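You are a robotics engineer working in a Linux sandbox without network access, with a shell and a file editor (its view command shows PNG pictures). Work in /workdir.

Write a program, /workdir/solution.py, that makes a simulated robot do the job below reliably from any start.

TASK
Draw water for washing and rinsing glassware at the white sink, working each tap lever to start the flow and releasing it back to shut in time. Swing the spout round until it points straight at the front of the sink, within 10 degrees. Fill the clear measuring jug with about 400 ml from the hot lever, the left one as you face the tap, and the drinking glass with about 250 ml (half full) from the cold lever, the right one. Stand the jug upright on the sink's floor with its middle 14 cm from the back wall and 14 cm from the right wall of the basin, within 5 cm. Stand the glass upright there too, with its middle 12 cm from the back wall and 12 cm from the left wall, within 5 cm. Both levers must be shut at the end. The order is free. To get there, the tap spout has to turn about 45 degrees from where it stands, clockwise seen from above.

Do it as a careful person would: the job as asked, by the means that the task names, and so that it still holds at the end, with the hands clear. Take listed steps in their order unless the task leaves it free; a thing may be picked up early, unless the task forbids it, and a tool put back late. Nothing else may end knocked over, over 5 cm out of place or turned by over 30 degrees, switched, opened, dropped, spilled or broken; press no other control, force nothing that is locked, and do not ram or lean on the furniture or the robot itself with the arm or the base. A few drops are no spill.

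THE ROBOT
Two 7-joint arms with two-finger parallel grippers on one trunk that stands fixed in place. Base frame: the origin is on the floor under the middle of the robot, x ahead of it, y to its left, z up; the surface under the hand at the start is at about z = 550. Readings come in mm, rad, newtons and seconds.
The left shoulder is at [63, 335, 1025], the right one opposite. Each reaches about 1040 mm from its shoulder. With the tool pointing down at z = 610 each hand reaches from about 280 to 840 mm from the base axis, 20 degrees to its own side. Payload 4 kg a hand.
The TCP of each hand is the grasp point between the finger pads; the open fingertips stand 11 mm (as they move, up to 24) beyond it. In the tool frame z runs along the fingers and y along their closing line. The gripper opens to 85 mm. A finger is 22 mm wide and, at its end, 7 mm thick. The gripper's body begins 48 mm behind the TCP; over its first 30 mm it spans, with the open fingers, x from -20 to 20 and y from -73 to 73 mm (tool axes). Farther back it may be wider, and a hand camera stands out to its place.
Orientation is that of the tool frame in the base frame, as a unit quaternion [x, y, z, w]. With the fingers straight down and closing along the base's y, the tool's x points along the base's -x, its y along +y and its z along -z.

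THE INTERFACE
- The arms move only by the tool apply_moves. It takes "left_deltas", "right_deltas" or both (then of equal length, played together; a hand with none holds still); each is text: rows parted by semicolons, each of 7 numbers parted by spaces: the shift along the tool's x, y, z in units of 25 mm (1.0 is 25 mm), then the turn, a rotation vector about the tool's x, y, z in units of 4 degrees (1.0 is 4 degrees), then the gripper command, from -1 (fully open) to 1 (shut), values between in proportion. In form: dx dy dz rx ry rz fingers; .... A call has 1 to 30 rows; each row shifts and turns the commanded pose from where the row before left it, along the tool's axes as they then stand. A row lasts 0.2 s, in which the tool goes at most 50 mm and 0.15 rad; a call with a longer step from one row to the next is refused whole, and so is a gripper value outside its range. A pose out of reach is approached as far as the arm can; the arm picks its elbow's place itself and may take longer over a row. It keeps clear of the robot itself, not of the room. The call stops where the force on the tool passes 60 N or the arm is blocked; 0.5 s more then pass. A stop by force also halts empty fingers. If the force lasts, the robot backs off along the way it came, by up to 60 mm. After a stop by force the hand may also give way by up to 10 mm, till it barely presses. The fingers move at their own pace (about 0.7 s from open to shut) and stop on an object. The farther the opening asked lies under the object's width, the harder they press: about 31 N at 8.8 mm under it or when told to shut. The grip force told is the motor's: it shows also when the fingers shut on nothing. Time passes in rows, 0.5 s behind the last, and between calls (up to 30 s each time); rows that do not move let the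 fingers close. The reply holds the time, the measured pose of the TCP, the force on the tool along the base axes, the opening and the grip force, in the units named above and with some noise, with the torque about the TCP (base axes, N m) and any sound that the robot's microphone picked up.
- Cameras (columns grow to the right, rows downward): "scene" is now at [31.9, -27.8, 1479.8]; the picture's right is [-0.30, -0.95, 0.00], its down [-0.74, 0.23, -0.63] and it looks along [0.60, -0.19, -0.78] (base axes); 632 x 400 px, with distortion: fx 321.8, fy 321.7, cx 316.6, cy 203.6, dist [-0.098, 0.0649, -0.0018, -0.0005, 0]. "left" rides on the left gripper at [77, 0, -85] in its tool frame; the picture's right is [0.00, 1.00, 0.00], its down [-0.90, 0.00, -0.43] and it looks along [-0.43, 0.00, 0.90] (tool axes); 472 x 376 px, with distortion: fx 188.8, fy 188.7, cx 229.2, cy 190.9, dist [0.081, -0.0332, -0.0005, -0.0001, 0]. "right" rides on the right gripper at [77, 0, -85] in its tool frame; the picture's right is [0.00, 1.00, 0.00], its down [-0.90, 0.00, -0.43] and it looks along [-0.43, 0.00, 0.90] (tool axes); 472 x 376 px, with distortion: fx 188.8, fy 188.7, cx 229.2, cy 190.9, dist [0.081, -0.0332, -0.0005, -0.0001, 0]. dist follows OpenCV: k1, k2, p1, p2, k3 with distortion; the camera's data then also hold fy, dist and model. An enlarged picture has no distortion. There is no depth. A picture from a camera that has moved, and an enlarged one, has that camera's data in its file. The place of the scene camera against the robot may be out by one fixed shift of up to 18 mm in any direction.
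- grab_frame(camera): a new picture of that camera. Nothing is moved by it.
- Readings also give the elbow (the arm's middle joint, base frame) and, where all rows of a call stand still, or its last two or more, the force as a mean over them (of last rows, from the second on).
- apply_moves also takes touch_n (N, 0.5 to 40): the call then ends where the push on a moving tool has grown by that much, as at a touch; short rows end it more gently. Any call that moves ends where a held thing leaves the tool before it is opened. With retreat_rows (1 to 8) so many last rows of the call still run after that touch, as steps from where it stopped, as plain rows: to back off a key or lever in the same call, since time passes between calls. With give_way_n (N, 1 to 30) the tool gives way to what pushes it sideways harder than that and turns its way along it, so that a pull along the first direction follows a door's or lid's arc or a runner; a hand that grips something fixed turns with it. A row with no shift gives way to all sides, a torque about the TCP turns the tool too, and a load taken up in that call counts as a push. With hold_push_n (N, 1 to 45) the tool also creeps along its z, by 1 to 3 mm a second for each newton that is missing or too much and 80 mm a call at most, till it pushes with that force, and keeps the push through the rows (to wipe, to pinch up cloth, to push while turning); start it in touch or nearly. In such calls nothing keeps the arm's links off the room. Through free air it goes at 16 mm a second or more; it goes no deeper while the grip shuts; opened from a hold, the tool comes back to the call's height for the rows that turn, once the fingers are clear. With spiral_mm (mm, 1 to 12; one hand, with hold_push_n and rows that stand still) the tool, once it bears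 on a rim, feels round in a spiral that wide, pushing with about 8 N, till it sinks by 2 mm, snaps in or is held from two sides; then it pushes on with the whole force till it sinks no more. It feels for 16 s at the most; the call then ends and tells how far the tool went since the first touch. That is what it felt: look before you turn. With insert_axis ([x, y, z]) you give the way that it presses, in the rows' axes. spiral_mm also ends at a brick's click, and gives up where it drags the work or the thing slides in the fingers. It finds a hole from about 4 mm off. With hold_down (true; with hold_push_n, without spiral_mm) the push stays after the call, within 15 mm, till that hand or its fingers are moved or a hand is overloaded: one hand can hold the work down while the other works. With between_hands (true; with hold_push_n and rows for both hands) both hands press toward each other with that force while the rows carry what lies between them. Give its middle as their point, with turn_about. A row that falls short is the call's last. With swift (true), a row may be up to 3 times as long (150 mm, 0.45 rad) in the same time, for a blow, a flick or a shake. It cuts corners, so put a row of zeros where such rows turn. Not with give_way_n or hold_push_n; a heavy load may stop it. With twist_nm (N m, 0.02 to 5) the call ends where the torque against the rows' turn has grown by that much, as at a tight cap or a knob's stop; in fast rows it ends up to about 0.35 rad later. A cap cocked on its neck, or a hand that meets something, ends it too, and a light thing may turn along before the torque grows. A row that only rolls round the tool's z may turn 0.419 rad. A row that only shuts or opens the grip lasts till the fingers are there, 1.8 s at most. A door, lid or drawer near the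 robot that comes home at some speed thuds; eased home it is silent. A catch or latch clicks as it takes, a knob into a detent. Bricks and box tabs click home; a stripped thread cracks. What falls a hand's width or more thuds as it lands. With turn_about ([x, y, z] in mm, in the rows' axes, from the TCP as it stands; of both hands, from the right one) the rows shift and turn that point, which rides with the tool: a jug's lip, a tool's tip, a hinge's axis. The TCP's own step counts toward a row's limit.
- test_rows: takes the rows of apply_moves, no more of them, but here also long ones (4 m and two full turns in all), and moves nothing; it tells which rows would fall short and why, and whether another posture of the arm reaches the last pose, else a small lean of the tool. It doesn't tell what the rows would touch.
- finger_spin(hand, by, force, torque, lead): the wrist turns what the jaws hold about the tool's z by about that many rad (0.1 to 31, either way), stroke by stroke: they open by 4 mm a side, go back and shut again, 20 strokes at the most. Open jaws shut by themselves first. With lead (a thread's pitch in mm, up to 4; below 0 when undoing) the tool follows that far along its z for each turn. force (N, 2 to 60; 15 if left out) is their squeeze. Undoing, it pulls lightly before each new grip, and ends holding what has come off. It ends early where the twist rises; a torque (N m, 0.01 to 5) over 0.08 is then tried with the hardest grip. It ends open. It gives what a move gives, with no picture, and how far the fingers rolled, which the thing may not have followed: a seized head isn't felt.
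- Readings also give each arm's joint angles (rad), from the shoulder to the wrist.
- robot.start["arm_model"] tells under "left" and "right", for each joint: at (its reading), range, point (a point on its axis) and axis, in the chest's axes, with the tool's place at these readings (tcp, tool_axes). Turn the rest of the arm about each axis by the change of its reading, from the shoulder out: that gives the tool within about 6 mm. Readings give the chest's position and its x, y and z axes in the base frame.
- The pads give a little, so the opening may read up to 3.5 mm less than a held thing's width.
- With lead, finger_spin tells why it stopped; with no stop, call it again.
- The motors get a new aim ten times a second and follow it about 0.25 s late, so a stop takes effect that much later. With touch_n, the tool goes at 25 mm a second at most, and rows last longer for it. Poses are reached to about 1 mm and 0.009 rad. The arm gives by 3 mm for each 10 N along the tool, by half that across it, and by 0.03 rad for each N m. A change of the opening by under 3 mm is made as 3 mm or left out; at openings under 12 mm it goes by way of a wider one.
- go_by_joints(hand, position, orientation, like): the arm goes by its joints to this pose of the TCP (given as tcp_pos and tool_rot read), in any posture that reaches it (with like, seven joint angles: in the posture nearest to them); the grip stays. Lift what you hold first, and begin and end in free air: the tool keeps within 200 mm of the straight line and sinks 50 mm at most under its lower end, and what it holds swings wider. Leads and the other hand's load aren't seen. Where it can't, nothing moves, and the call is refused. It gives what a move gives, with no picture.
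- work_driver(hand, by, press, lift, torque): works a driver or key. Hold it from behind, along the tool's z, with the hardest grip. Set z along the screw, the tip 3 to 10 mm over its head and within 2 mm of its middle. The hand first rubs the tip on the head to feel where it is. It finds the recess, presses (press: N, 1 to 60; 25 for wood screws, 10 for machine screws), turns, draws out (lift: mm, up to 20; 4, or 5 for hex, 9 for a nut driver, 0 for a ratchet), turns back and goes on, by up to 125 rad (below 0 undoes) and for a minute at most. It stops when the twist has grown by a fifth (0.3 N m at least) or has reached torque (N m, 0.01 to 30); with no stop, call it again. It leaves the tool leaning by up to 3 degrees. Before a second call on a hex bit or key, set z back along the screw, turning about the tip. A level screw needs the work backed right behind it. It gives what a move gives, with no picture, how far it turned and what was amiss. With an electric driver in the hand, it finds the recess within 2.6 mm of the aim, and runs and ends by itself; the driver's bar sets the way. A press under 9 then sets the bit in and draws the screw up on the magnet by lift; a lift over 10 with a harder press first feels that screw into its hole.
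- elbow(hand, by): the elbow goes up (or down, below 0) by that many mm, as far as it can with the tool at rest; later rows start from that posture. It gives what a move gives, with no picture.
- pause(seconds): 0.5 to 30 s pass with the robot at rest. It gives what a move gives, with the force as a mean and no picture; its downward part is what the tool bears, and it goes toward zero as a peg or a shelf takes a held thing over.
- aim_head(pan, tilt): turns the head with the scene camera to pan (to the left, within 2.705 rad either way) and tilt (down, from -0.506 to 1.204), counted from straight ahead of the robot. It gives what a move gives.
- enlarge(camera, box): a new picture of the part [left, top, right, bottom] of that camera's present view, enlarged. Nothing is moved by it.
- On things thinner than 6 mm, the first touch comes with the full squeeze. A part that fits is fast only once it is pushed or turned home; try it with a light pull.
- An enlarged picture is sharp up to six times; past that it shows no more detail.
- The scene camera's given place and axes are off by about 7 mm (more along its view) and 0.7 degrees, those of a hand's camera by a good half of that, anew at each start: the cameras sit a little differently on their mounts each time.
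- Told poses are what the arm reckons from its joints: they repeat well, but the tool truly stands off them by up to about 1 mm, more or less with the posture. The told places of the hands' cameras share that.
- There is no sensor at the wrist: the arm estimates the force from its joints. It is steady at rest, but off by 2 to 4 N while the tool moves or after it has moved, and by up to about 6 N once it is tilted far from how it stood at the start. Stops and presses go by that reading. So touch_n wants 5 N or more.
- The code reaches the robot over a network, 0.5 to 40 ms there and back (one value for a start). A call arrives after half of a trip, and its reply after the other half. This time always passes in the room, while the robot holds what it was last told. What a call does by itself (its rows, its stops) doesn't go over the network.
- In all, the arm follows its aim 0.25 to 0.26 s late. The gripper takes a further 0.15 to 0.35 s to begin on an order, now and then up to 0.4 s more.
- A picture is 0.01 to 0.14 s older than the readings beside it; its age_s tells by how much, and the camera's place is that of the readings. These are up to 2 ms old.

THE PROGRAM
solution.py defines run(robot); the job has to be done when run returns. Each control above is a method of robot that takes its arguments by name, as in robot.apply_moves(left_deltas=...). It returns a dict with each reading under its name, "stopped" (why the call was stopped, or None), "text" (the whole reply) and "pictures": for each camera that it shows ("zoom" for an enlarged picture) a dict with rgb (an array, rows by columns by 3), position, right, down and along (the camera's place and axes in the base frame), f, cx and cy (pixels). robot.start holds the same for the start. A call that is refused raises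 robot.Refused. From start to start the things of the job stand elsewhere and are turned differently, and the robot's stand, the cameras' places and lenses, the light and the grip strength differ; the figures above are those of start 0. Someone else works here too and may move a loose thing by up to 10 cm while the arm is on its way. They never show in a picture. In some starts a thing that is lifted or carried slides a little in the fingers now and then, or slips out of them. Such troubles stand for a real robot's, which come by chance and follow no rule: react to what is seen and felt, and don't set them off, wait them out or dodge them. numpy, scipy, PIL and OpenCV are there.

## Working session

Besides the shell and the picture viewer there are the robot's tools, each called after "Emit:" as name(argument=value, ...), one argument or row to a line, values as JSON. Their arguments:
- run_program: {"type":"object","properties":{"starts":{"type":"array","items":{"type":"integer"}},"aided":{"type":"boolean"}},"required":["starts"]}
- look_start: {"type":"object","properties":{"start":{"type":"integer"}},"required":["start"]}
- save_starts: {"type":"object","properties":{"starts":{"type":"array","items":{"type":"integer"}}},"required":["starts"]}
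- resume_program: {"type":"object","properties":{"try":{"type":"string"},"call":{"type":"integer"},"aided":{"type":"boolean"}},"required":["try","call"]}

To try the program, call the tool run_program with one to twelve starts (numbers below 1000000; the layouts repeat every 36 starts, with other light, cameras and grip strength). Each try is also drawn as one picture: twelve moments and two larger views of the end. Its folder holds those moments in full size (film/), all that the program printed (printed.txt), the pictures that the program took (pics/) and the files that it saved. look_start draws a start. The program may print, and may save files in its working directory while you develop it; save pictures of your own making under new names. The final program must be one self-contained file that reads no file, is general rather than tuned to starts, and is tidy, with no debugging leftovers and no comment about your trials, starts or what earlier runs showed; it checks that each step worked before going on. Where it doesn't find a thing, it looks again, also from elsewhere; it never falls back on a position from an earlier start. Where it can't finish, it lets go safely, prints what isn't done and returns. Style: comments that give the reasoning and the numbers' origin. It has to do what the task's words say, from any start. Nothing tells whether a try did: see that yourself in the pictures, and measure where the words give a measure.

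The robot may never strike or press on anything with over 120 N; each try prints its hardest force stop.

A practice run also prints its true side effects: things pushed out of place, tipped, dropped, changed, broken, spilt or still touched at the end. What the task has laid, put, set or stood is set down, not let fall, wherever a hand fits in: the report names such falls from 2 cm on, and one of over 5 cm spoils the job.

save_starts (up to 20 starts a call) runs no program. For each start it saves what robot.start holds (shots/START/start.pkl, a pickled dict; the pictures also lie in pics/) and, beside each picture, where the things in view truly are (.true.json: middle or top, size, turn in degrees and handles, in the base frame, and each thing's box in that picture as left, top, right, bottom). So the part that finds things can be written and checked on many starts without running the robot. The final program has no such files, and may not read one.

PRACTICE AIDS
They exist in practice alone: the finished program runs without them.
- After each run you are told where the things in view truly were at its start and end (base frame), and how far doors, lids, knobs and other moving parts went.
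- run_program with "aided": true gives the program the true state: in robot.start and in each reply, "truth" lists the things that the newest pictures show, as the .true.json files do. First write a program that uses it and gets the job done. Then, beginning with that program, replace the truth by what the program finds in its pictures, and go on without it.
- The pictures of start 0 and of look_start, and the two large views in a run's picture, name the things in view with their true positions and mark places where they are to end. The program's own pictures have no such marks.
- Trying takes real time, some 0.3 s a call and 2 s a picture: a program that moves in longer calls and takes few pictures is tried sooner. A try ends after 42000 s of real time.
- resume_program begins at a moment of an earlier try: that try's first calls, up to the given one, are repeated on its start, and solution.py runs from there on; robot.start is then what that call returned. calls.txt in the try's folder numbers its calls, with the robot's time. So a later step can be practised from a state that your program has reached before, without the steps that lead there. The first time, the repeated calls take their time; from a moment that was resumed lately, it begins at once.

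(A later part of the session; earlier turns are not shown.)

View /tmp/m.png

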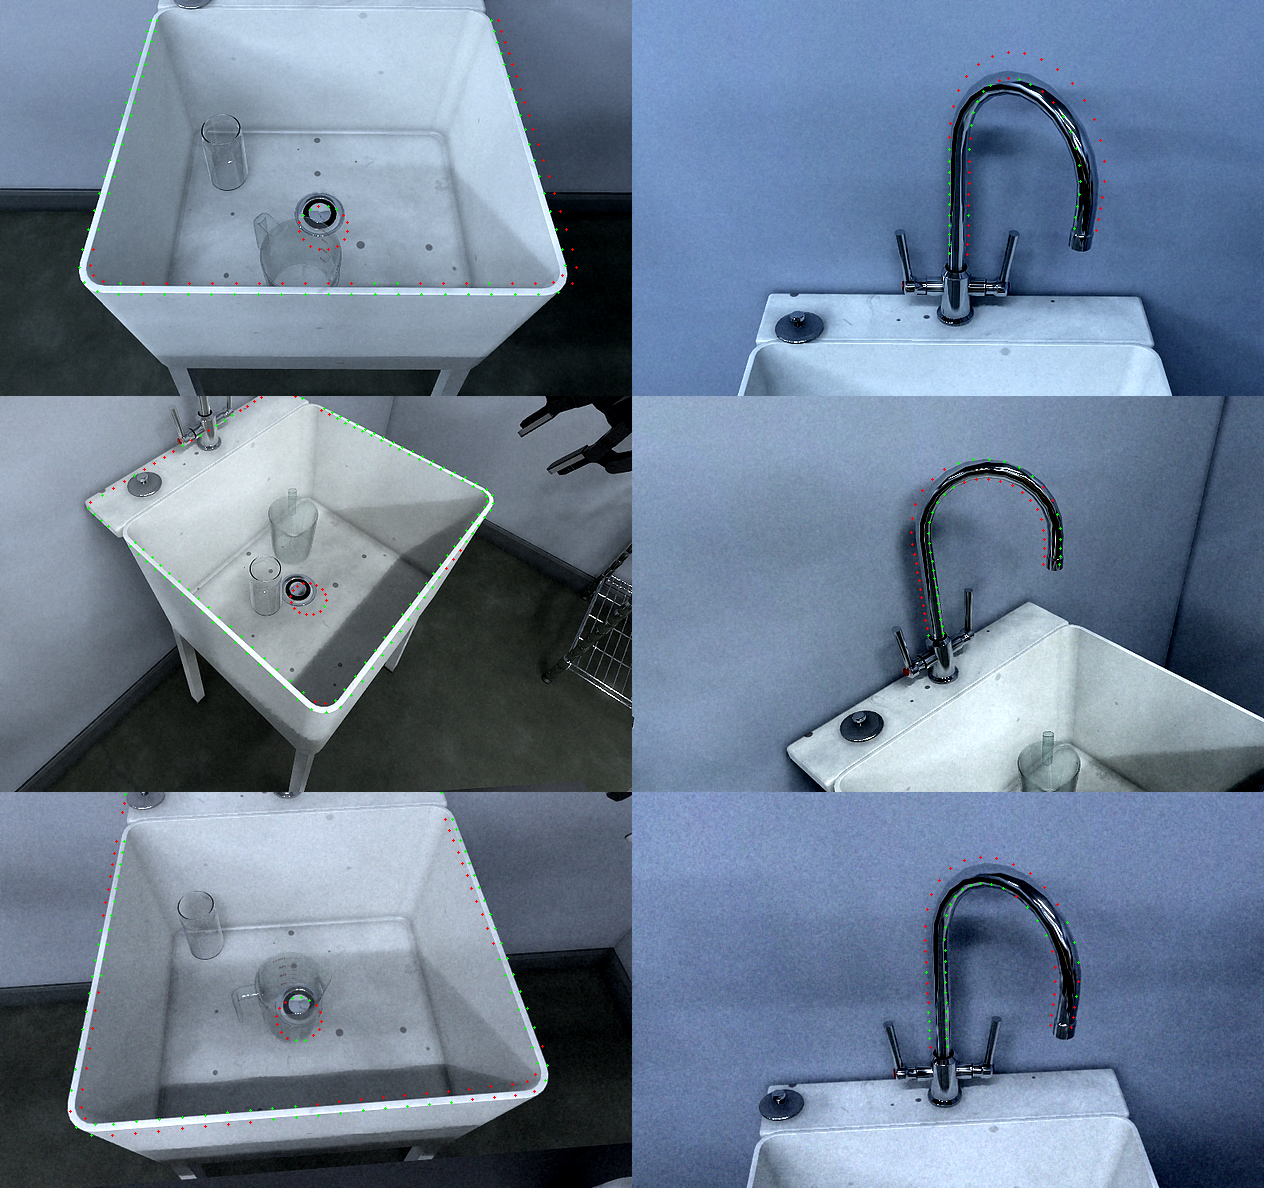

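```bash
cd /workdir && cat build.sh && cat src/a_head.py src/b_plan.py
```

```text
#!/bin/bash
cd /workdir/src; cat a_head.py b_plan.py ${1:-c_see.py} d_body.py e_job.py f_act.py > ../solution.py; python -m py_compile ../solution.py
"""Draw water into a measuring jug and a drinking glass at a sink.

The spout is swung to the front first. Then one hand holds a vessel under it,
just off the floor, and weighs what comes in while the other hand works the
lever; the vessel is stood at its place afterwards.

Lengths are in mm and angles in degrees (joint angles in rad). Once the sink is
found, everything is in its frame: the origin lies under the basin's middle,
x points to the back wall, y to the left as one faces the tap, and z is the
height in the robot's base frame.
"""
from dataclasses import dataclass

import cv2
import numpy as np
from scipy.spatial.transform import Rotation

HANDS = ("left", "right")
X, Y, Z = np.eye(3)

# Measures of the sink and the tap.
FLOOR, RIM, BACK_WALL = 550., 862., 355.
BASIN = np.array([217., 252.])      # half the floor; the walls lean out above it
TAP = np.array([302., 0., 0.])      # the spout's upright axis
SPOUT_REACH, BEND_Z, OUTLET_Z, PIPE = 190., 1118., 1065., 12.
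AXLE = TAP + 910 * Z                # the levers tip forward about y through here
LEVER_FOOT, LEVER_TOP = np.array([302., 64., 920.]), np.array([302., 75., 990.])
VESSEL_TOP = 698.
# The room's wall on the right, and the nearest corner of the shelves before it.
SIDE_WALL, SHELF = -970., (-615., -515.)


class Trouble(Exception):
    """A step did not work; the job goes on from a fresh look."""


@dataclass
class Vessel:
    """What is known of the jug or the glass. Its own x points to the handle."""
    name: str
    wanted: float           # ml
    side: int               # of its lever: +1 left (hot), -1 right (cold)
    goal: np.ndarray        # for the middle of its bounding box
    middle: float           # of that box, from the body's axis along its x
    posts: np.ndarray       # x, radius of upright cylinders that cover it
    pinch: float            # radius where a wall is pinched; 0: held round the body
    grip_z: float
    opening: float
    held_width: tuple
    pose: np.ndarray = None     # x, y of the body's axis, and yaw
    ml: float = 0.

    def off_goal(self):
        middle = self.pose[:2] + self.middle * heading(self.pose[2])[:2]
        return np.linalg.norm(middle - self.goal)

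    def filled(self):
        return self.ml > .94 * self.wanted


def make_vessels():
    # The goals are the task's distances from the back and the side walls.
    jug = Vessel("jug", 400., +1, (BASIN - 140) * [1, -1], 15.,
                 np.array([[0, 61], [-60, 13], [72, 12], [90, 12]]),
                 pinch=57., grip_z=678., opening=40., held_width=(0., 9.))
    glass = Vessel("glass", 250., -1, BASIN - 120, 0., np.array([[0, 36]]),
                   pinch=0., grip_z=676., opening=85., held_width=(62., 73.))
    return [glass, jug]


# ------------------------------------------------------------------ geometry

def unit(v):
    return v / (np.linalg.norm(v, axis=-1, keepdims=True) + 1e-9)


def wrap(degrees):
    return (degrees + 180) % 360 - 180


def spin(axis, degrees):
    """Rotation matrices about one axis, for any array of angles."""
    k = np.cross(np.eye(3), axis)
    a = np.radians(degrees)[..., None, None]
    return np.eye(3) + np.sin(a) * k + (1 - np.cos(a)) * (k @ k)


def heading(degrees):
    return spin(Z, degrees)[..., 0]


def apply(R, v):
    return (R @ v[..., None])[..., 0]


def turn_between(R, S):
    """Rotation vectors (rad, in the outer frame) that take the axes R to S."""
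    D = S @ R.swapaxes(-1, -2)
    sine = (D[..., [2, 0, 1], [1, 2, 0]] - D[..., [1, 2, 0], [2, 0, 1]]) / 2
    cosine = (np.trace(D, axis1=-2, axis2=-1) - 1) / 2
    return unit(sine) * np.arctan2(np.linalg.norm(sine, axis=-1), cosine)[..., None]


def tool_axes(azimuth, tilt):
    """Fingers down and closing level, leant by tilt toward the azimuth.

    The hand's camera is on the low side for a positive tilt.
    """
    return spin(Z, azimuth) @ spin(Y, -tilt) @ np.diag([-1., 1., -1.])


def axes_across(z, rod):
    """Tool axes with the fingers along z, closing square to a rod."""
    y = unit(np.cross(z, rod))
    return np.stack([np.cross(y, z), y, z], -1)


def between(keys, steps):
    """Even steps through the keys, which run along the last axis but one."""
    n = keys.shape[-2]
    at = np.linspace(0, n - 1, (n - 1) * steps + 1)
    return np.maximum(0, 1 - np.abs(at[:, None] - np.arange(n))) @ keys


def outlet(angle):
    """The point under the spout's mouth; angle 0 is straight at the front."""
    return TAP - SPOUT_REACH * heading(angle)


def spout_line(angle):
    """The pipe's middle line: riser, half circle, mouth."""
    a, r = np.radians(np.linspace(0, 180, 17)), SPOUT_REACH / 2
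    bend = np.c_[r * np.cos(a) - r, 0 * a, BEND_Z + r * np.sin(a)]
    line = np.vstack([[0, 0, 945], bend, [-SPOUT_REACH, 0, OUTLET_Z]])
    return line @ spin(Z, angle).T + TAP


class Frame:
    """A level frame with its origin at x, y of the base frame."""

    def __init__(self, x=0., y=0., yaw=0.):
        self.origin, self.axes = np.array([x, y, 0.]), spin(Z, yaw)

    def inward(self, points):
        return (np.asarray(points, float) - self.origin) @ self.axes

    def outward(self, points):
        return points @ self.axes.T + self.origin


# ------------------------------------------------------- arms and obstacles

def hand_balls(opening):
    """Balls (x, y, z, radius; tool frame) round the fingers, the gripper's
    body, the camera and its box."""
    w = opening
    finger = [(w / 2 + 4, 13 - w / 7, 11), (w / 2 + 10, -15 - w / 9, 16),
              (w / 4 + 32, -42 - w / 12, 21), (45, -76, 23)]
    fingers = [(0, s * y, z, r) for s in (1, -1) for y, z, r in finger]
    body = [(0, 0, -75, 27)] + [(0, 0, z, 43) for z in (-105, -145, -190, -230, -270)]
    camera = [(82, 0, -97, 25), (56, 25, -157, 28), (56, -25, -157, 28)]
    return np.array(fingers + body + camera, float)


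def carried(balls, p, R):
    """Centres of tool-frame balls at the tool poses p, R."""
    return balls[..., :3] @ R.swapaxes(-1, -2) + p[..., None, :]


class Arm:
    """Kinematics of one arm in a given frame, for many postures at once."""

    # Radii of balls from the wrist to the elbow, then on toward the shoulder.
    LINK_RADII = np.array([58, 50, 50, 50, 55, 78, 60, 58, 58.])

    def __init__(self, start, hand, frame):
        model = start["arm_model"][hand]
        chest = np.array(start["chest axes"])
        self.at = np.array(model["at"])
        self.low, self.high = np.array(model["range"]).T
        self.points = frame.inward(model["point"] @ chest + start["chest position"])
        self.tcp = frame.inward(model["tcp"] @ chest + start["chest position"])
        self.axes = unit(model["axis"] @ chest @ frame.axes)
        self.tool = (model["tool_axes"] @ chest @ frame.axes).T

    def forward(self, q):
        """TCP, tool axes, joint points and joint axes for postures q."""
        R, shift = np.eye(3), np.zeros(q.shape[:-1] + (3,))
        points, axes = np.zeros((2,) + q.shape + (3,))
        for i in range(7):
            points[..., i, :] = R @ self.points[i] + shift
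            axes[..., i, :] = R @ self.axes[i]
            R = R @ spin(self.axes[i], np.degrees(q[..., i] - self.at[i]))
            shift = points[..., i, :] - R @ self.points[i]
        return R @ self.tcp + shift, R @ self.tool, points, axes

    def inverse(self, q, p, R, steps):
        """Postures at the poses p, R by the least joint motion from q, which is
        how the arm follows rows, and whether they get there. 300 mm weigh as
        much as one rad."""
        for _ in range(steps):
            tcp, tool, points, axes = self.forward(q)
            miss = np.concatenate([(p - tcp) / 300, turn_between(tool, R)], -1)
            Jt = np.concatenate([np.cross(axes, tcp[..., None, :] - points) / 300, axes], -1)
            damped = Jt.swapaxes(-1, -2) @ Jt + 1e-3 * np.eye(6)
            dq = (Jt @ np.linalg.solve(damped, miss[..., None]))[..., 0]
            dq /= np.maximum(1, 2 * np.abs(dq).max(-1, keepdims=True))
            q = np.clip(q + dq, self.low, self.high)
        return q, np.linalg.norm(miss, axis=-1) < .01

    def follow(self, q, p, R):
        """Postures along ways of poses (ways by steps), and which get through."""
        postures, through = [], True
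        for k in range(p.shape[1]):
            q, there = self.inverse(q, p[:, k], R[:, k], 3)
            postures.append(q)
            through = through & there
        return np.stack(postures, 1), through

    def links(self, points):
        wrist, elbow, shoulder = (points[..., i, None, :] for i in (5, 3, 1))
        return np.concatenate([wrist + np.linspace(0, 1, 6)[:, None] * (elbow - wrist),
                               elbow + np.array([[.2], [.4], [.6]]) * (shoulder - elbow)], -2)

    def balls(self, q):
        """Balls round the whole arm in one posture, with the fingers open."""
        p, R, points, _ = self.forward(q)
        hand = hand_balls(85)
        base = between(points[[0, 1, 3]], 5)[:7]
        return np.vstack([np.c_[carried(hand, p, R), hand[:, 3]],
                          np.c_[self.links(points), self.LINK_RADII],
                          np.c_[base, np.full(len(base), 62)]])

    def clearance(self, q, room, opening):
        """Room (mm) left round the hand and round the links at postures q."""
        p, R, points, _ = self.forward(q)
        hand, links = hand_balls(opening), self.links(points)
        centres = carried(hand, p, R)
        # The hand can fold back on to its own shoulder and upper arm.
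        own = between(points[..., [0, 1, 3], :], 2)[..., None, :4, :]
        fold = np.linalg.norm(centres[..., None, :] - own, axis=-1).min(-1) - hand[:, 3] - 60
        return (np.minimum(room.clearance(centres, hand[:, 3]), fold.min(-1)),
                room.clearance(links, self.LINK_RADII))


def prism(beside, above):
    """Signed distance to a solid, from those to its outline and to its top."""
    return (np.hypot(np.maximum(beside, 0), np.maximum(above, 0))
            + np.minimum(np.maximum(beside, above), 0))


def beside_box(points, middle, half, corner=25.):
    d = np.abs(points[..., :2] - middle) - half + corner
    return prism(d[..., 0], d[..., 1]) - corner


@dataclass
class Room:
    """What a hand has to keep clear of, besides the sink and the wall."""
    frame: Frame
    floor: float
    posts: np.ndarray       # upright cylinders: x, y, radius, top
    balls: np.ndarray       # x, y, z, radius

    def clearance(self, centres, radii):
        """The least gap of each set of balls (along the last axis but one)."""
        centres = centres.astype(np.float32)
        x, y, z = np.moveaxis(centres, -1, 0)
        wall = np.maximum(-beside_box(centres, 0, BASIN), beside_box(centres, (50, 0), (300, 282)))
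        # The robot's chest is a plate under the shoulders, and the arms stay
        # out of the unseen space behind it.
        from_base = self.frame.outward(centres)
        chest = beside_box(from_base, 0, (140, 400))
        gap = np.minimum.reduce([prism(wall, z - RIM), z - self.floor, BACK_WALL - x,
                                 y - SIDE_WALL, prism(x - SHELF[0], y - SHELF[1]),
                                 prism(chest, z - 900), from_base[..., 0] + 170])
        for px, py, radius, top in self.posts.astype(np.float32):
            gap = np.minimum(gap, prism(np.hypot(x - px, y - py) - radius, z - top))
        for bx, by, bz, radius in self.balls.astype(np.float32):
            gap = np.minimum(gap, np.sqrt((x - bx)**2 + (y - by)**2 + (z - bz)**2) - radius)
        return (gap - radii).min(-1)


# ------------------------------------------------------------------ planning

# Gaps (mm) that a way must leave, and those beyond which more is no better.
# The hand's place is known to a few mm; the elbow strays more from the plan.
HAND_GAP, HAND_PLENTY, LINK_GAP, LINK_PLENTY = 7., 25., 18., 50.


@dataclass
class Way:
    """One planned run of tool poses, picked from many tried."""
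    hand: str
    index: int              # which of those tried
    p: np.ndarray
    R: np.ndarray
    q: np.ndarray
    opening: float
    room: Room
    merit: float


def short_of(value, plenty, least):
    """0 with plenty, 1 at the least that will do, and infinite below that."""
    lack = np.maximum(0, (plenty - value) / (plenty - least))
    return np.where(lack > 1, np.inf, lack**2)


def hand_clearance(room, p, R, opening):
    balls = hand_balls(opening)
    return room.clearance(carried(balls, p, R), balls[:, 3]).min(-1)


def best_ways(hand, arm, now, room, p, R, opening, cost, rng):
    """Rank ways of tool poses (ways by steps) for one arm, best first.

    Each is tried from the present posture and from random ones, since the
    posture in which the arm starts a way settles where its elbow goes.
    """
    cost = cost + 2 * short_of(hand_clearance(room, p, R, opening), HAND_PLENTY, HAND_GAP)
    usable = np.flatnonzero(np.isfinite(cost))
    if not len(usable):
        return []
    chance = np.exp(-cost[usable])
    picks = rng.choice(usable, 2500, p=chance / chance.sum())
    spread = rng.uniform(0, 1, (len(picks), 1)) * [.9, .7, 1.2, .6, 2., 1.5, 2.5]
    seeds = np.clip(now + spread * rng.normal(size=spread.shape), arm.low + .3, arm.high - .3)
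    q, there = arm.inverse(seeds, p[picks, 0], R[picks, 0], 25)
    there &= arm.clearance(q, room, opening)[1] > LINK_GAP
    picks, q = picks[there], q[there]
    q, through = arm.follow(q, p[picks], R[picks])
    cost = (cost[picks] + np.where(through, 0, np.inf) + awkwardness(arm, q)
            + .12 * np.linalg.norm((q[:, 0] - now) * JOINT_WEIGHT, axis=1))
    best = [i for i in np.argsort(cost)[:250] if np.isfinite(cost[i])]
    if not best:
        return []
    hand_gap, link_gap = arm.clearance(q[best], room, opening)
    cost[best] += (2 * short_of(link_gap.min(1), LINK_PLENTY, LINK_GAP)
                   + np.where(hand_gap.min(1) > HAND_GAP - 2, 0, np.inf))
    return [Way(hand, picks[i], p[picks[i]], R[picks[i]], q[i], opening, room, -cost[i])
            for i in sorted(best, key=lambda i: cost[i]) if np.isfinite(cost[i])]


def awkwardness(arm, q):
    """The cost of runs of postures. Near a joint's limit, a straight wrist
    (joint 6) or a straight elbow (joint 4), and with the elbow low, the arm
    swings its elbow in ways that can't be foreseen."""
    elbow_z = arm.forward(q[:, ::3])[2][..., 3, 2]
    return (short_of(np.minimum(q - arm.low, arm.high - q).min((1, 2)), .6, .2)
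            + 1.5 * short_of(np.abs(q[..., 5]).min(1), .9, .35)
            + short_of(q[..., 3].min(1), .9, .4)
            + short_of(elbow_z.min(1), 1200, 1050)
            + .15 * np.linalg.norm(np.diff(q, axis=1), axis=2).sum(1))


JOINT_WEIGHT = np.array([1.5, 1.5, 1.2, 1.2, .8, .8, .5])   # by how much each swings


def joint_route(arm, start, end, room, opening, rng):
    """Postures to hop through from start to end, or None.

    The straight way is bent at three points, by chance and keeping what is
    better, till it leaves plenty of room or gets no better.
    """
    def gaps(routes, steps):
        hand_gap, link_gap = arm.clearance(between(routes, steps), room, opening)
        return np.minimum(hand_gap, link_gap - 10)

    route = between(np.array([start, end]), 4)
    # Next to its ends a route can't have more room than the ends have.
    first, last = gaps(route[[0, -1]], 1)
    ramp = np.linspace(0, 120, 41)
    wanted = np.minimum(45, np.minimum(first + ramp, last + ramp[::-1]))
    bends = np.array([[0, 1, .6, .3, 0], [0, .5, 1, .5, 0], [0, .3, .6, 1, 0],
                      [0, 1, 0, 0, 0], [0, 0, 0, 1, 0]]).T
    for attempt in range(16):
        lack = (wanted - gaps(route, 10)).max()
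        if lack < 5 + 1.5 * attempt:
            break
        size = rng.uniform(0, 1, (120, 1, 1))**2 * (rng.random((120, 5, 1)) < .4) * .7
        size[0] = 0
        routes = route + bends @ (size * rng.normal(size=(120, 5, 7)) / JOINT_WEIGHT)
        routes[:, 1:-1] = np.clip(routes[:, 1:-1], arm.low + .1, arm.high - .1)
        lack = np.maximum(0, wanted - gaps(routes, 10))
        length = np.linalg.norm(np.diff(routes, axis=1) * JOINT_WEIGHT, axis=2)
        route = routes[np.argmin(lack.max(1) + 3 * lack.mean(1) + 4 * (length**2).sum(1)**.5)]
    if gaps(route, 40).min() < min(15, first - 2, last - 2):
        return None
    if attempt == 0:
        route = route[[0, -1]]
    return [q for a, b in zip(route, route[1:]) for q in
            between(np.array([a, b]), 1 + int(np.abs((b - a) * JOINT_WEIGHT).max() / .7))[1:]]
```

```bash
cd /workdir && cat src/d_body.py src/e_job.py
```

```text
# ----------------------------------------------------------------- the robot

class Body:
    """The robot's controls and readings, in the sink's frame."""

    def __init__(self, robot):
        self.robot, self.readings = robot, dict(robot.start)
        self.opening = {hand: 85. for hand in HANDS}
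        self.set_frame(Frame())

    def set_frame(self, frame):
        self.frame = frame
        self.arms = {hand: Arm(self.robot.start, hand, frame) for hand in HANDS}

    def call(self, control, **arguments):
        try:
            reply = getattr(self.robot, control)(**arguments)
        except self.robot.Refused as reason:
            raise Trouble(f"{control} was refused: {reason}") from None
        self.readings.update(reply)
        trace(self, control, arguments, reply)
        return reply

    def pose(self, hand):
        R = Rotation.from_quat(self.readings[hand + "_tool_rot"]).as_matrix()
        return self.frame.inward(self.readings[hand + "_tcp_pos"]), self.frame.axes.T @ R

    def joints(self, hand):
        return np.array(self.readings[hand + "_joint angles"], float)

    def rows(self, hand, rows, **options):
        """Play rows of shift (mm) and turn (rad); tell why they were stopped."""
        fingers = 1 - 2 * self.opening[hand] / 85
        text = "; ".join(" ".join(f"{v:.4f}" for v in (*shift / 25, *np.degrees(turn) / 4, fingers))
                         for shift, turn in rows)
        return self.call("apply_moves", **{hand + "_deltas": text}, **options)["stopped"]

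    def grip(self, hand, opening):
        """Set the fingers, and return the opening at which they stand."""
        if opening != self.opening[hand]:
            self.opening[hand] = opening
            self.rows(hand, np.zeros((1, 2, 3)))
        return self.readings[hand + "_width"]

    def move(self, hand, p, R, pace=20., **options):
        """Go through tool poses at pace mm a row; tell why it was stopped."""
        poses = []
        at, axes = self.pose(hand)
        for point, target in zip(np.reshape(p, (-1, 3)), np.reshape(R, (-1, 3, 3))):
            turn = turn_between(axes, target)
            n = 1 + int(max(np.linalg.norm(point - at), 250 * np.linalg.norm(turn)) / pace)
            poses += [(at + s * (point - at), Rotation.from_rotvec(s * turn).as_matrix() @ axes)
                      for s in np.arange(1, n + 1) / n]
            at, axes = point, target
        for first in range(0, len(poses), 30):
            steps = [self.pose(hand)] + poses[first:first + 30]
            stopped = self.rows(hand, [((b - a) @ A, turn_between(A, B) @ A)
                                       for (a, A), (b, B) in zip(steps, steps[1:])], **options)
            if stopped:
                return stopped
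        return None

    def reach(self, hand, p, R, **options):
        """A move that has to get through."""
        stopped = self.move(hand, p, R, **options)
        miss = np.linalg.norm(self.pose(hand)[0] - np.reshape(p, (-1, 3))[-1])
        if stopped or miss > 6:
            raise Trouble(f"the {hand} hand ended {miss:.0f} mm short ({stopped})")

    def hop(self, hand, q, p, R):
        quaternion = Rotation.from_matrix(self.frame.axes @ R).as_quat()
        reply = self.call("go_by_joints", hand=hand, position=self.frame.outward(p).tolist(),
                          orientation=quaternion.tolist(), like=q.tolist())
        if reply["stopped"]:
            raise Trouble(f"the {hand} arm was stopped ({reply['stopped']})")

    def load(self, hand, seconds=.5):
        """The time and the downward force on a hand, as ml of water."""
        reply = self.call("pause", seconds=float(seconds))
        return reply["t"] - seconds / 2, -reply[hand + "_mean force"][2] / .00981


# ------------------------------------------------------------------- the job

HOVER = 65.     # over a grasp: puts all of the hand above the vessels' rims
LIFT = 18.      # a vessel is carried this low, so that a slip does it no harm
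LEVER_MOST = 36.


def other(hand):
    return HANDS[1 - HANDS.index(hand)]


def vessel_posts(vessel):
    centres = vessel.pose[:2] + vessel.posts[:, :1] * heading(vessel.pose[2])[:2]
    return [(*centre, radius, VESSEL_TOP) for centre, radius in zip(centres, vessel.posts[:, 1])]


def lever_rod(side):
    return between(np.array([LEVER_FOOT, LEVER_TOP]) * [1, side, 1], 5)


def tipped(p, R, angle):
    """A hand's pose on a lever that is opened by angle."""
    T = spin(Y, -angle)
    return AXLE + apply(T, p - AXLE), T @ R


@dataclass
class Carry:
    """A vessel's way: down to it, by its stops, down and away."""
    vessel: Vessel
    way: Way
    station: int        # the step of the way that is under the spout, or 0
    end: np.ndarray     # the vessel's pose afterwards


class Job:
    def __init__(self, robot):
        self.body = Body(robot)
        self.eyes = Eyes(self.body)
        self.vessels = make_vessels()
        self.rng = np.random.default_rng(0)
        self.spout = None
        self.lookout = {}

    # -- planning

    def room(self, hand, floor=VESSEL_TOP, posts=(), other_q=None, leave_out=None):
        """The obstacles for one hand. With the floor at the vessels' rims it
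        doesn't matter where these stand."""
        body = self.body
        angles = np.arange(-60, 61, 15.) if self.spout is None else [self.spout]
        parts = {"spout": (np.vstack([between(spout_line(a)[1:], 1) for a in angles]), PIPE + 3),
                 "axle": (AXLE + np.linspace(-66, 66, 7)[:, None] * Y, 18),
                 +1: (lever_rod(+1), 10), -1: (lever_rod(-1), 10),
                 "head": (body.frame.inward([[-20, 0, 1490]]), 125)}
        balls = [np.c_[centres, np.full(len(centres), radius)]
                 for name, (centres, radius) in parts.items() if name != leave_out]
        if other_q is None:
            other_q = body.joints(other(hand))
        balls.append(body.arms[other(hand)].balls(other_q))
        fixed = [(*TAP[:2], 26, 945), (*TAP[:2], PIPE + 1, BEND_Z),
                 (300, 215, 60, 890),   # the plug lies on the ledge
                 (*body.frame.inward([-40, 0, 0])[:2], 70, 1450)]   # the robot's neck
        return Room(body.frame, floor, np.array(fixed + list(posts)), np.vstack(balls))

    def stream(self):
        return (*outlet(self.spout)[:2], 5, OUTLET_Z)

    def ways(self, hand, room, p, R, opening, cost=0.):
        return best_ways(hand, self.body.arms[hand], self.body.joints(hand), room,
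                         p, R, opening, cost, self.rng)

    def plan_look(self, hand, eye, target, leeway):
        """A pose with the hand's camera near eye and the target in the part of
        its picture that the fingers leave free, 12 degrees off the tool's z."""
        shift = self.rng.normal(0, leeway, (600, 3))
        R = axes_across(unit(target - eye - shift), self.rng.normal(size=(600, 3))) @ spin(Y, 12)
        p = eye + shift - R @ CAMERA
        ways = self.ways(hand, self.room(hand), p[:, None], R[:, None], 40,
                         .2 * ((shift / leeway)**2).sum(1))
        if not ways:
            raise Trouble(f"the {hand} hand has no place to look from")
        return ways[0]

    def plan_spout(self, hand):
        """Take the spout just over its mouth, from outside and at most 30
        degrees from above, which keeps the hand's camera off the bend. The
        pipe can turn between the fingers, so the hand need not face it squarely."""
        n, share = 800, np.r_[1, 1, np.linspace(1, 0, 10), 0, 0]
        skew = self.rng.uniform(-30, 30, (n, 2))
        azimuth = share * (self.spout + skew[:, :1]) + (1 - share) * skew[:, 1:]
        z = tool_axes(azimuth, self.rng.uniform(60, 95, (n, 1)))[..., 2]
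        R = axes_across(z, self.rng.choice([-1, 1], (n, 1, 1)) * Z)
        back = np.r_[80, 40, np.zeros(10), 40, 80]
        # The last 0.8 degrees make up for the pipe's play between the fingers.
        angles = share * self.spout - (1 - share) * .8 * np.sign(self.spout)
        p = outlet(angles) + (OUTLET_Z + 30) * Z - back[:, None] * z
        return self.ways(hand, self.room(hand, leave_out="spout"), p, R, 70,
                         .1 * ((skew / 30)**2).sum(1))

    def plan_lever(self, hand, side, other_q=None):
        """Pinch the lever's rod near its top, and tip it forward."""
        n, rod = 800, lever_rod(side)
        z = tool_axes(self.rng.uniform(-70, 70, n), self.rng.uniform(25, 90, n))[..., 2]
        R = axes_across(z, self.rng.choice([-1, 1], (n, 1)) * (rod[-1] - rod[0]))
        p = rod[4] - np.r_[70, 35, np.zeros(7)][:, None] * z[:, None]
        p, R = tipped(p, R[:, None], np.r_[0, 0, np.linspace(0, LEVER_MOST, 7)])
        room = self.room(hand, posts=[self.stream()], other_q=other_q, leave_out=side)
        return self.ways(hand, room, p, R, 40)

    def plan_carry(self, vessel, hand, fill, aside=False, ignore_other=False):
        """Ways to take a vessel to its goal: by the spout if fill, and to a
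        spot near the goal that leaves the spout free if aside."""
        rng, n = self.rng, 12000
        rest = [post for v in self.vessels if v is not vessel and not ignore_other
                for post in vessel_posts(v)]
        room = self.room(hand, FLOOR, rest)
        azimuth = rng.uniform(-180, 180, n)
        side = rng.choice([-1, 1], n) * (vessel.pinch > 0)
        tilt = rng.uniform(-1, 1, n) * (30 if vessel.pinch else 48)
        # The jug's wall leans out by 3.7 degrees, and the pinch leans with it.
        grasp = tool_axes(azimuth, tilt) @ spin(X, 3.7 * side)
        offset = vessel.pinch * side[:, None] * heading(azimuth + 90)
        cost = .5 * (tilt / 45)**2
        if vessel.pinch:    # keep the fingers off the handle and the lip
            from_handle = np.abs(wrap(azimuth + 90 * side - vessel.pose[2]))
            cost += short_of(from_handle, 55, 35) + short_of(180 - from_handle, 75, 60)

        # The vessel's x, y and turn at the start, the spout and the end.
        stops = np.zeros((n, 3 if fill else 2, 3))
        stops[:, 1:, 2] = np.cumsum(rng.normal(0, 55, stops[:, 1:, 2].shape), 1)
        end_yaw = vessel.pose[2] + stops[:, -1, 2]
        stops[:, 0, :2] = vessel.pose[:2]
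        stops[:, -1, :2] = vessel.goal - vessel.middle * heading(end_yaw)[:, :2]
        if aside:
            astray = rng.normal(0, 60, (n, 2))
            stops[:, -1, :2] += astray
            apart = np.linalg.norm(stops[:, -1, :2] - outlet(0)[:2], axis=1)
            cost += (np.linalg.norm(astray, axis=1) / 80)**2 + 2 * short_of(apart, 175, 135)
        if fill:    # the stream falls a fifth of the radius off the middle, away from the hand
            to_hand = apply(spin(Z, stops[:, 1, 2]), offset - 100 * grasp[..., 2])[:, :2]
            stops[:, 1, :2] = outlet(self.spout)[:2] + vessel.posts[0, 1] / 5 * unit(to_hand)

        def poses(keep, track, height):
            T = spin(Z, track[..., 2])
            axis = track * [1, 1, 0] + (vessel.grip_z + height)[:, None] * Z
            return axis + apply(T, offset[keep, None]), T @ grasp[keep, None], axis

        p, R, _ = poses(np.arange(n), stops, np.zeros(stops.shape[1]))
        gap = hand_clearance(room, p, R, vessel.opening)
        if fill:
            stream = Room(room.frame, 0, np.array([self.stream()]), np.zeros((0, 4)))
            gap = np.minimum(gap, hand_clearance(stream, p[:, 1:2], R[:, 1:2], vessel.held_width[1]) - 3)
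        fit = cost + 2 * short_of(gap, HAND_PLENTY, HAND_GAP)
        keep = np.argsort(fit + rng.uniform(0, 1.5, n))[:1500]
        keep = keep[np.isfinite(fit[keep])]
        if not len(keep):
            return []

        # Between the stops the track may bend, to get round the other vessel.
        keep = np.resize(keep, 3000)
        keys = between(stops[keep], 2)
        bend = rng.normal(size=keys[:, 1::2, :2].shape) * rng.uniform(0, 1, keys[:, 1::2, :1].shape)**2
        keys[:, 1::2, :2] += 110 * bend
        track = between(keys, 6)
        track = track[:, np.r_[0, 0, 0, np.arange(track.shape[1]), -1, -1, -1]]
        height = np.r_[HOVER, HOVER / 2, 0, np.full(track.shape[1] - 6, LIFT), 0, HOVER / 2, HOVER]
        p, R, axis = poses(keep, track, height)
        along = heading(vessel.pose[2] + track[:, 3:-3, None, 2])
        gap = room.clearance(axis[:, 3:-3, None] + vessel.posts[:, :1] * along, vessel.posts[:, 1])
        # It may stand against something at first, but must not get closer.
        gap += np.maximum(0, 16 - gap[:, :1]) * np.maximum(0, 1 - np.arange(gap.shape[1]) / 7)
        cost = (fit[keep] + 2 * short_of(gap.min(1), 25, 10)
                + np.linalg.norm(np.diff(track[..., :2], axis=1), axis=2).sum(1) / 400)
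        ends = np.c_[stops[keep, -1, :2], end_yaw[keep]]
        return [Carry(vessel, way, 15 * fill, ends[way.index])
                for way in self.ways(hand, room, p, R, vessel.opening, cost)]

    def plan_fill(self, vessel, ignore_other=False):
        """The best carry by the spout that leaves the other hand its lever."""
        hand = "left" if vessel.side < 0 else "right"
        carries = self.plan_carry(vessel, hand, True, ignore_other=ignore_other)
        best, best_merit = None, -np.inf
        for carry in carries[:24:6]:
            levers = self.plan_lever(other(hand), vessel.side, carry.way.q[carry.station])
            if levers and carry.way.merit + levers[0].merit > best_merit:
                best, best_merit = carry, carry.way.merit + levers[0].merit
                self.dbg = levers[0]
        return best

    def plan_shift(self, vessel, aside):
        carries = [carry for hand in HANDS for carry in self.plan_carry(vessel, hand, False, aside)[:1]]
        return max(carries, key=lambda carry: carry.way.merit, default=None)

    # -- moving

    def travel(self, way):
        """Go through free air to the start of a way, in its posture.

        Short hops keep the arm on the route that was checked. The arm may take
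        a posture other than the one asked, so the rest is checked again then.
        """
        body, hand = self.body, way.hand
        arm, room = body.arms[hand], self.room(hand)
        body.grip(hand, way.opening)
        for _ in range(4):
            hops = joint_route(arm, body.joints(hand), way.q[0], room, way.opening, self.rng)
            if hops is None:
                continue
            for q in hops[:-1]:
                body.hop(hand, q, *arm.forward(q)[:2])
                if np.abs(body.joints(hand) - q).max() > .15:
                    break
            else:
                body.hop(hand, way.q[0], way.p[0], way.R[0])
                break
        else:
            raise Trouble(f"the {hand} arm has no free route")
        q, through = arm.follow(body.joints(hand)[None], way.p[None], way.R[None])
        dbg('travel dq %.2f j6 %.2f gap %.0f' % (np.abs(q[0, 0] - way.q[0]).max(), np.abs(q[..., 5]).min(), arm.clearance(q, way.room, way.opening)[1].min()), self, way, 0)
        if len(way.p) > 1 and not (through[0] and np.abs(q[..., 5]).min() > .3
                                   and arm.clearance(q, way.room, way.opening)[1].min() > 10):
            raise Trouble(f"the {hand} arm took a posture that won't do")

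    def withdraw(self, hand):
        way = self.lookout[hand]
        if np.linalg.norm(self.body.pose(hand)[0] - way.p[0]) > 5:
            self.travel(way)
```

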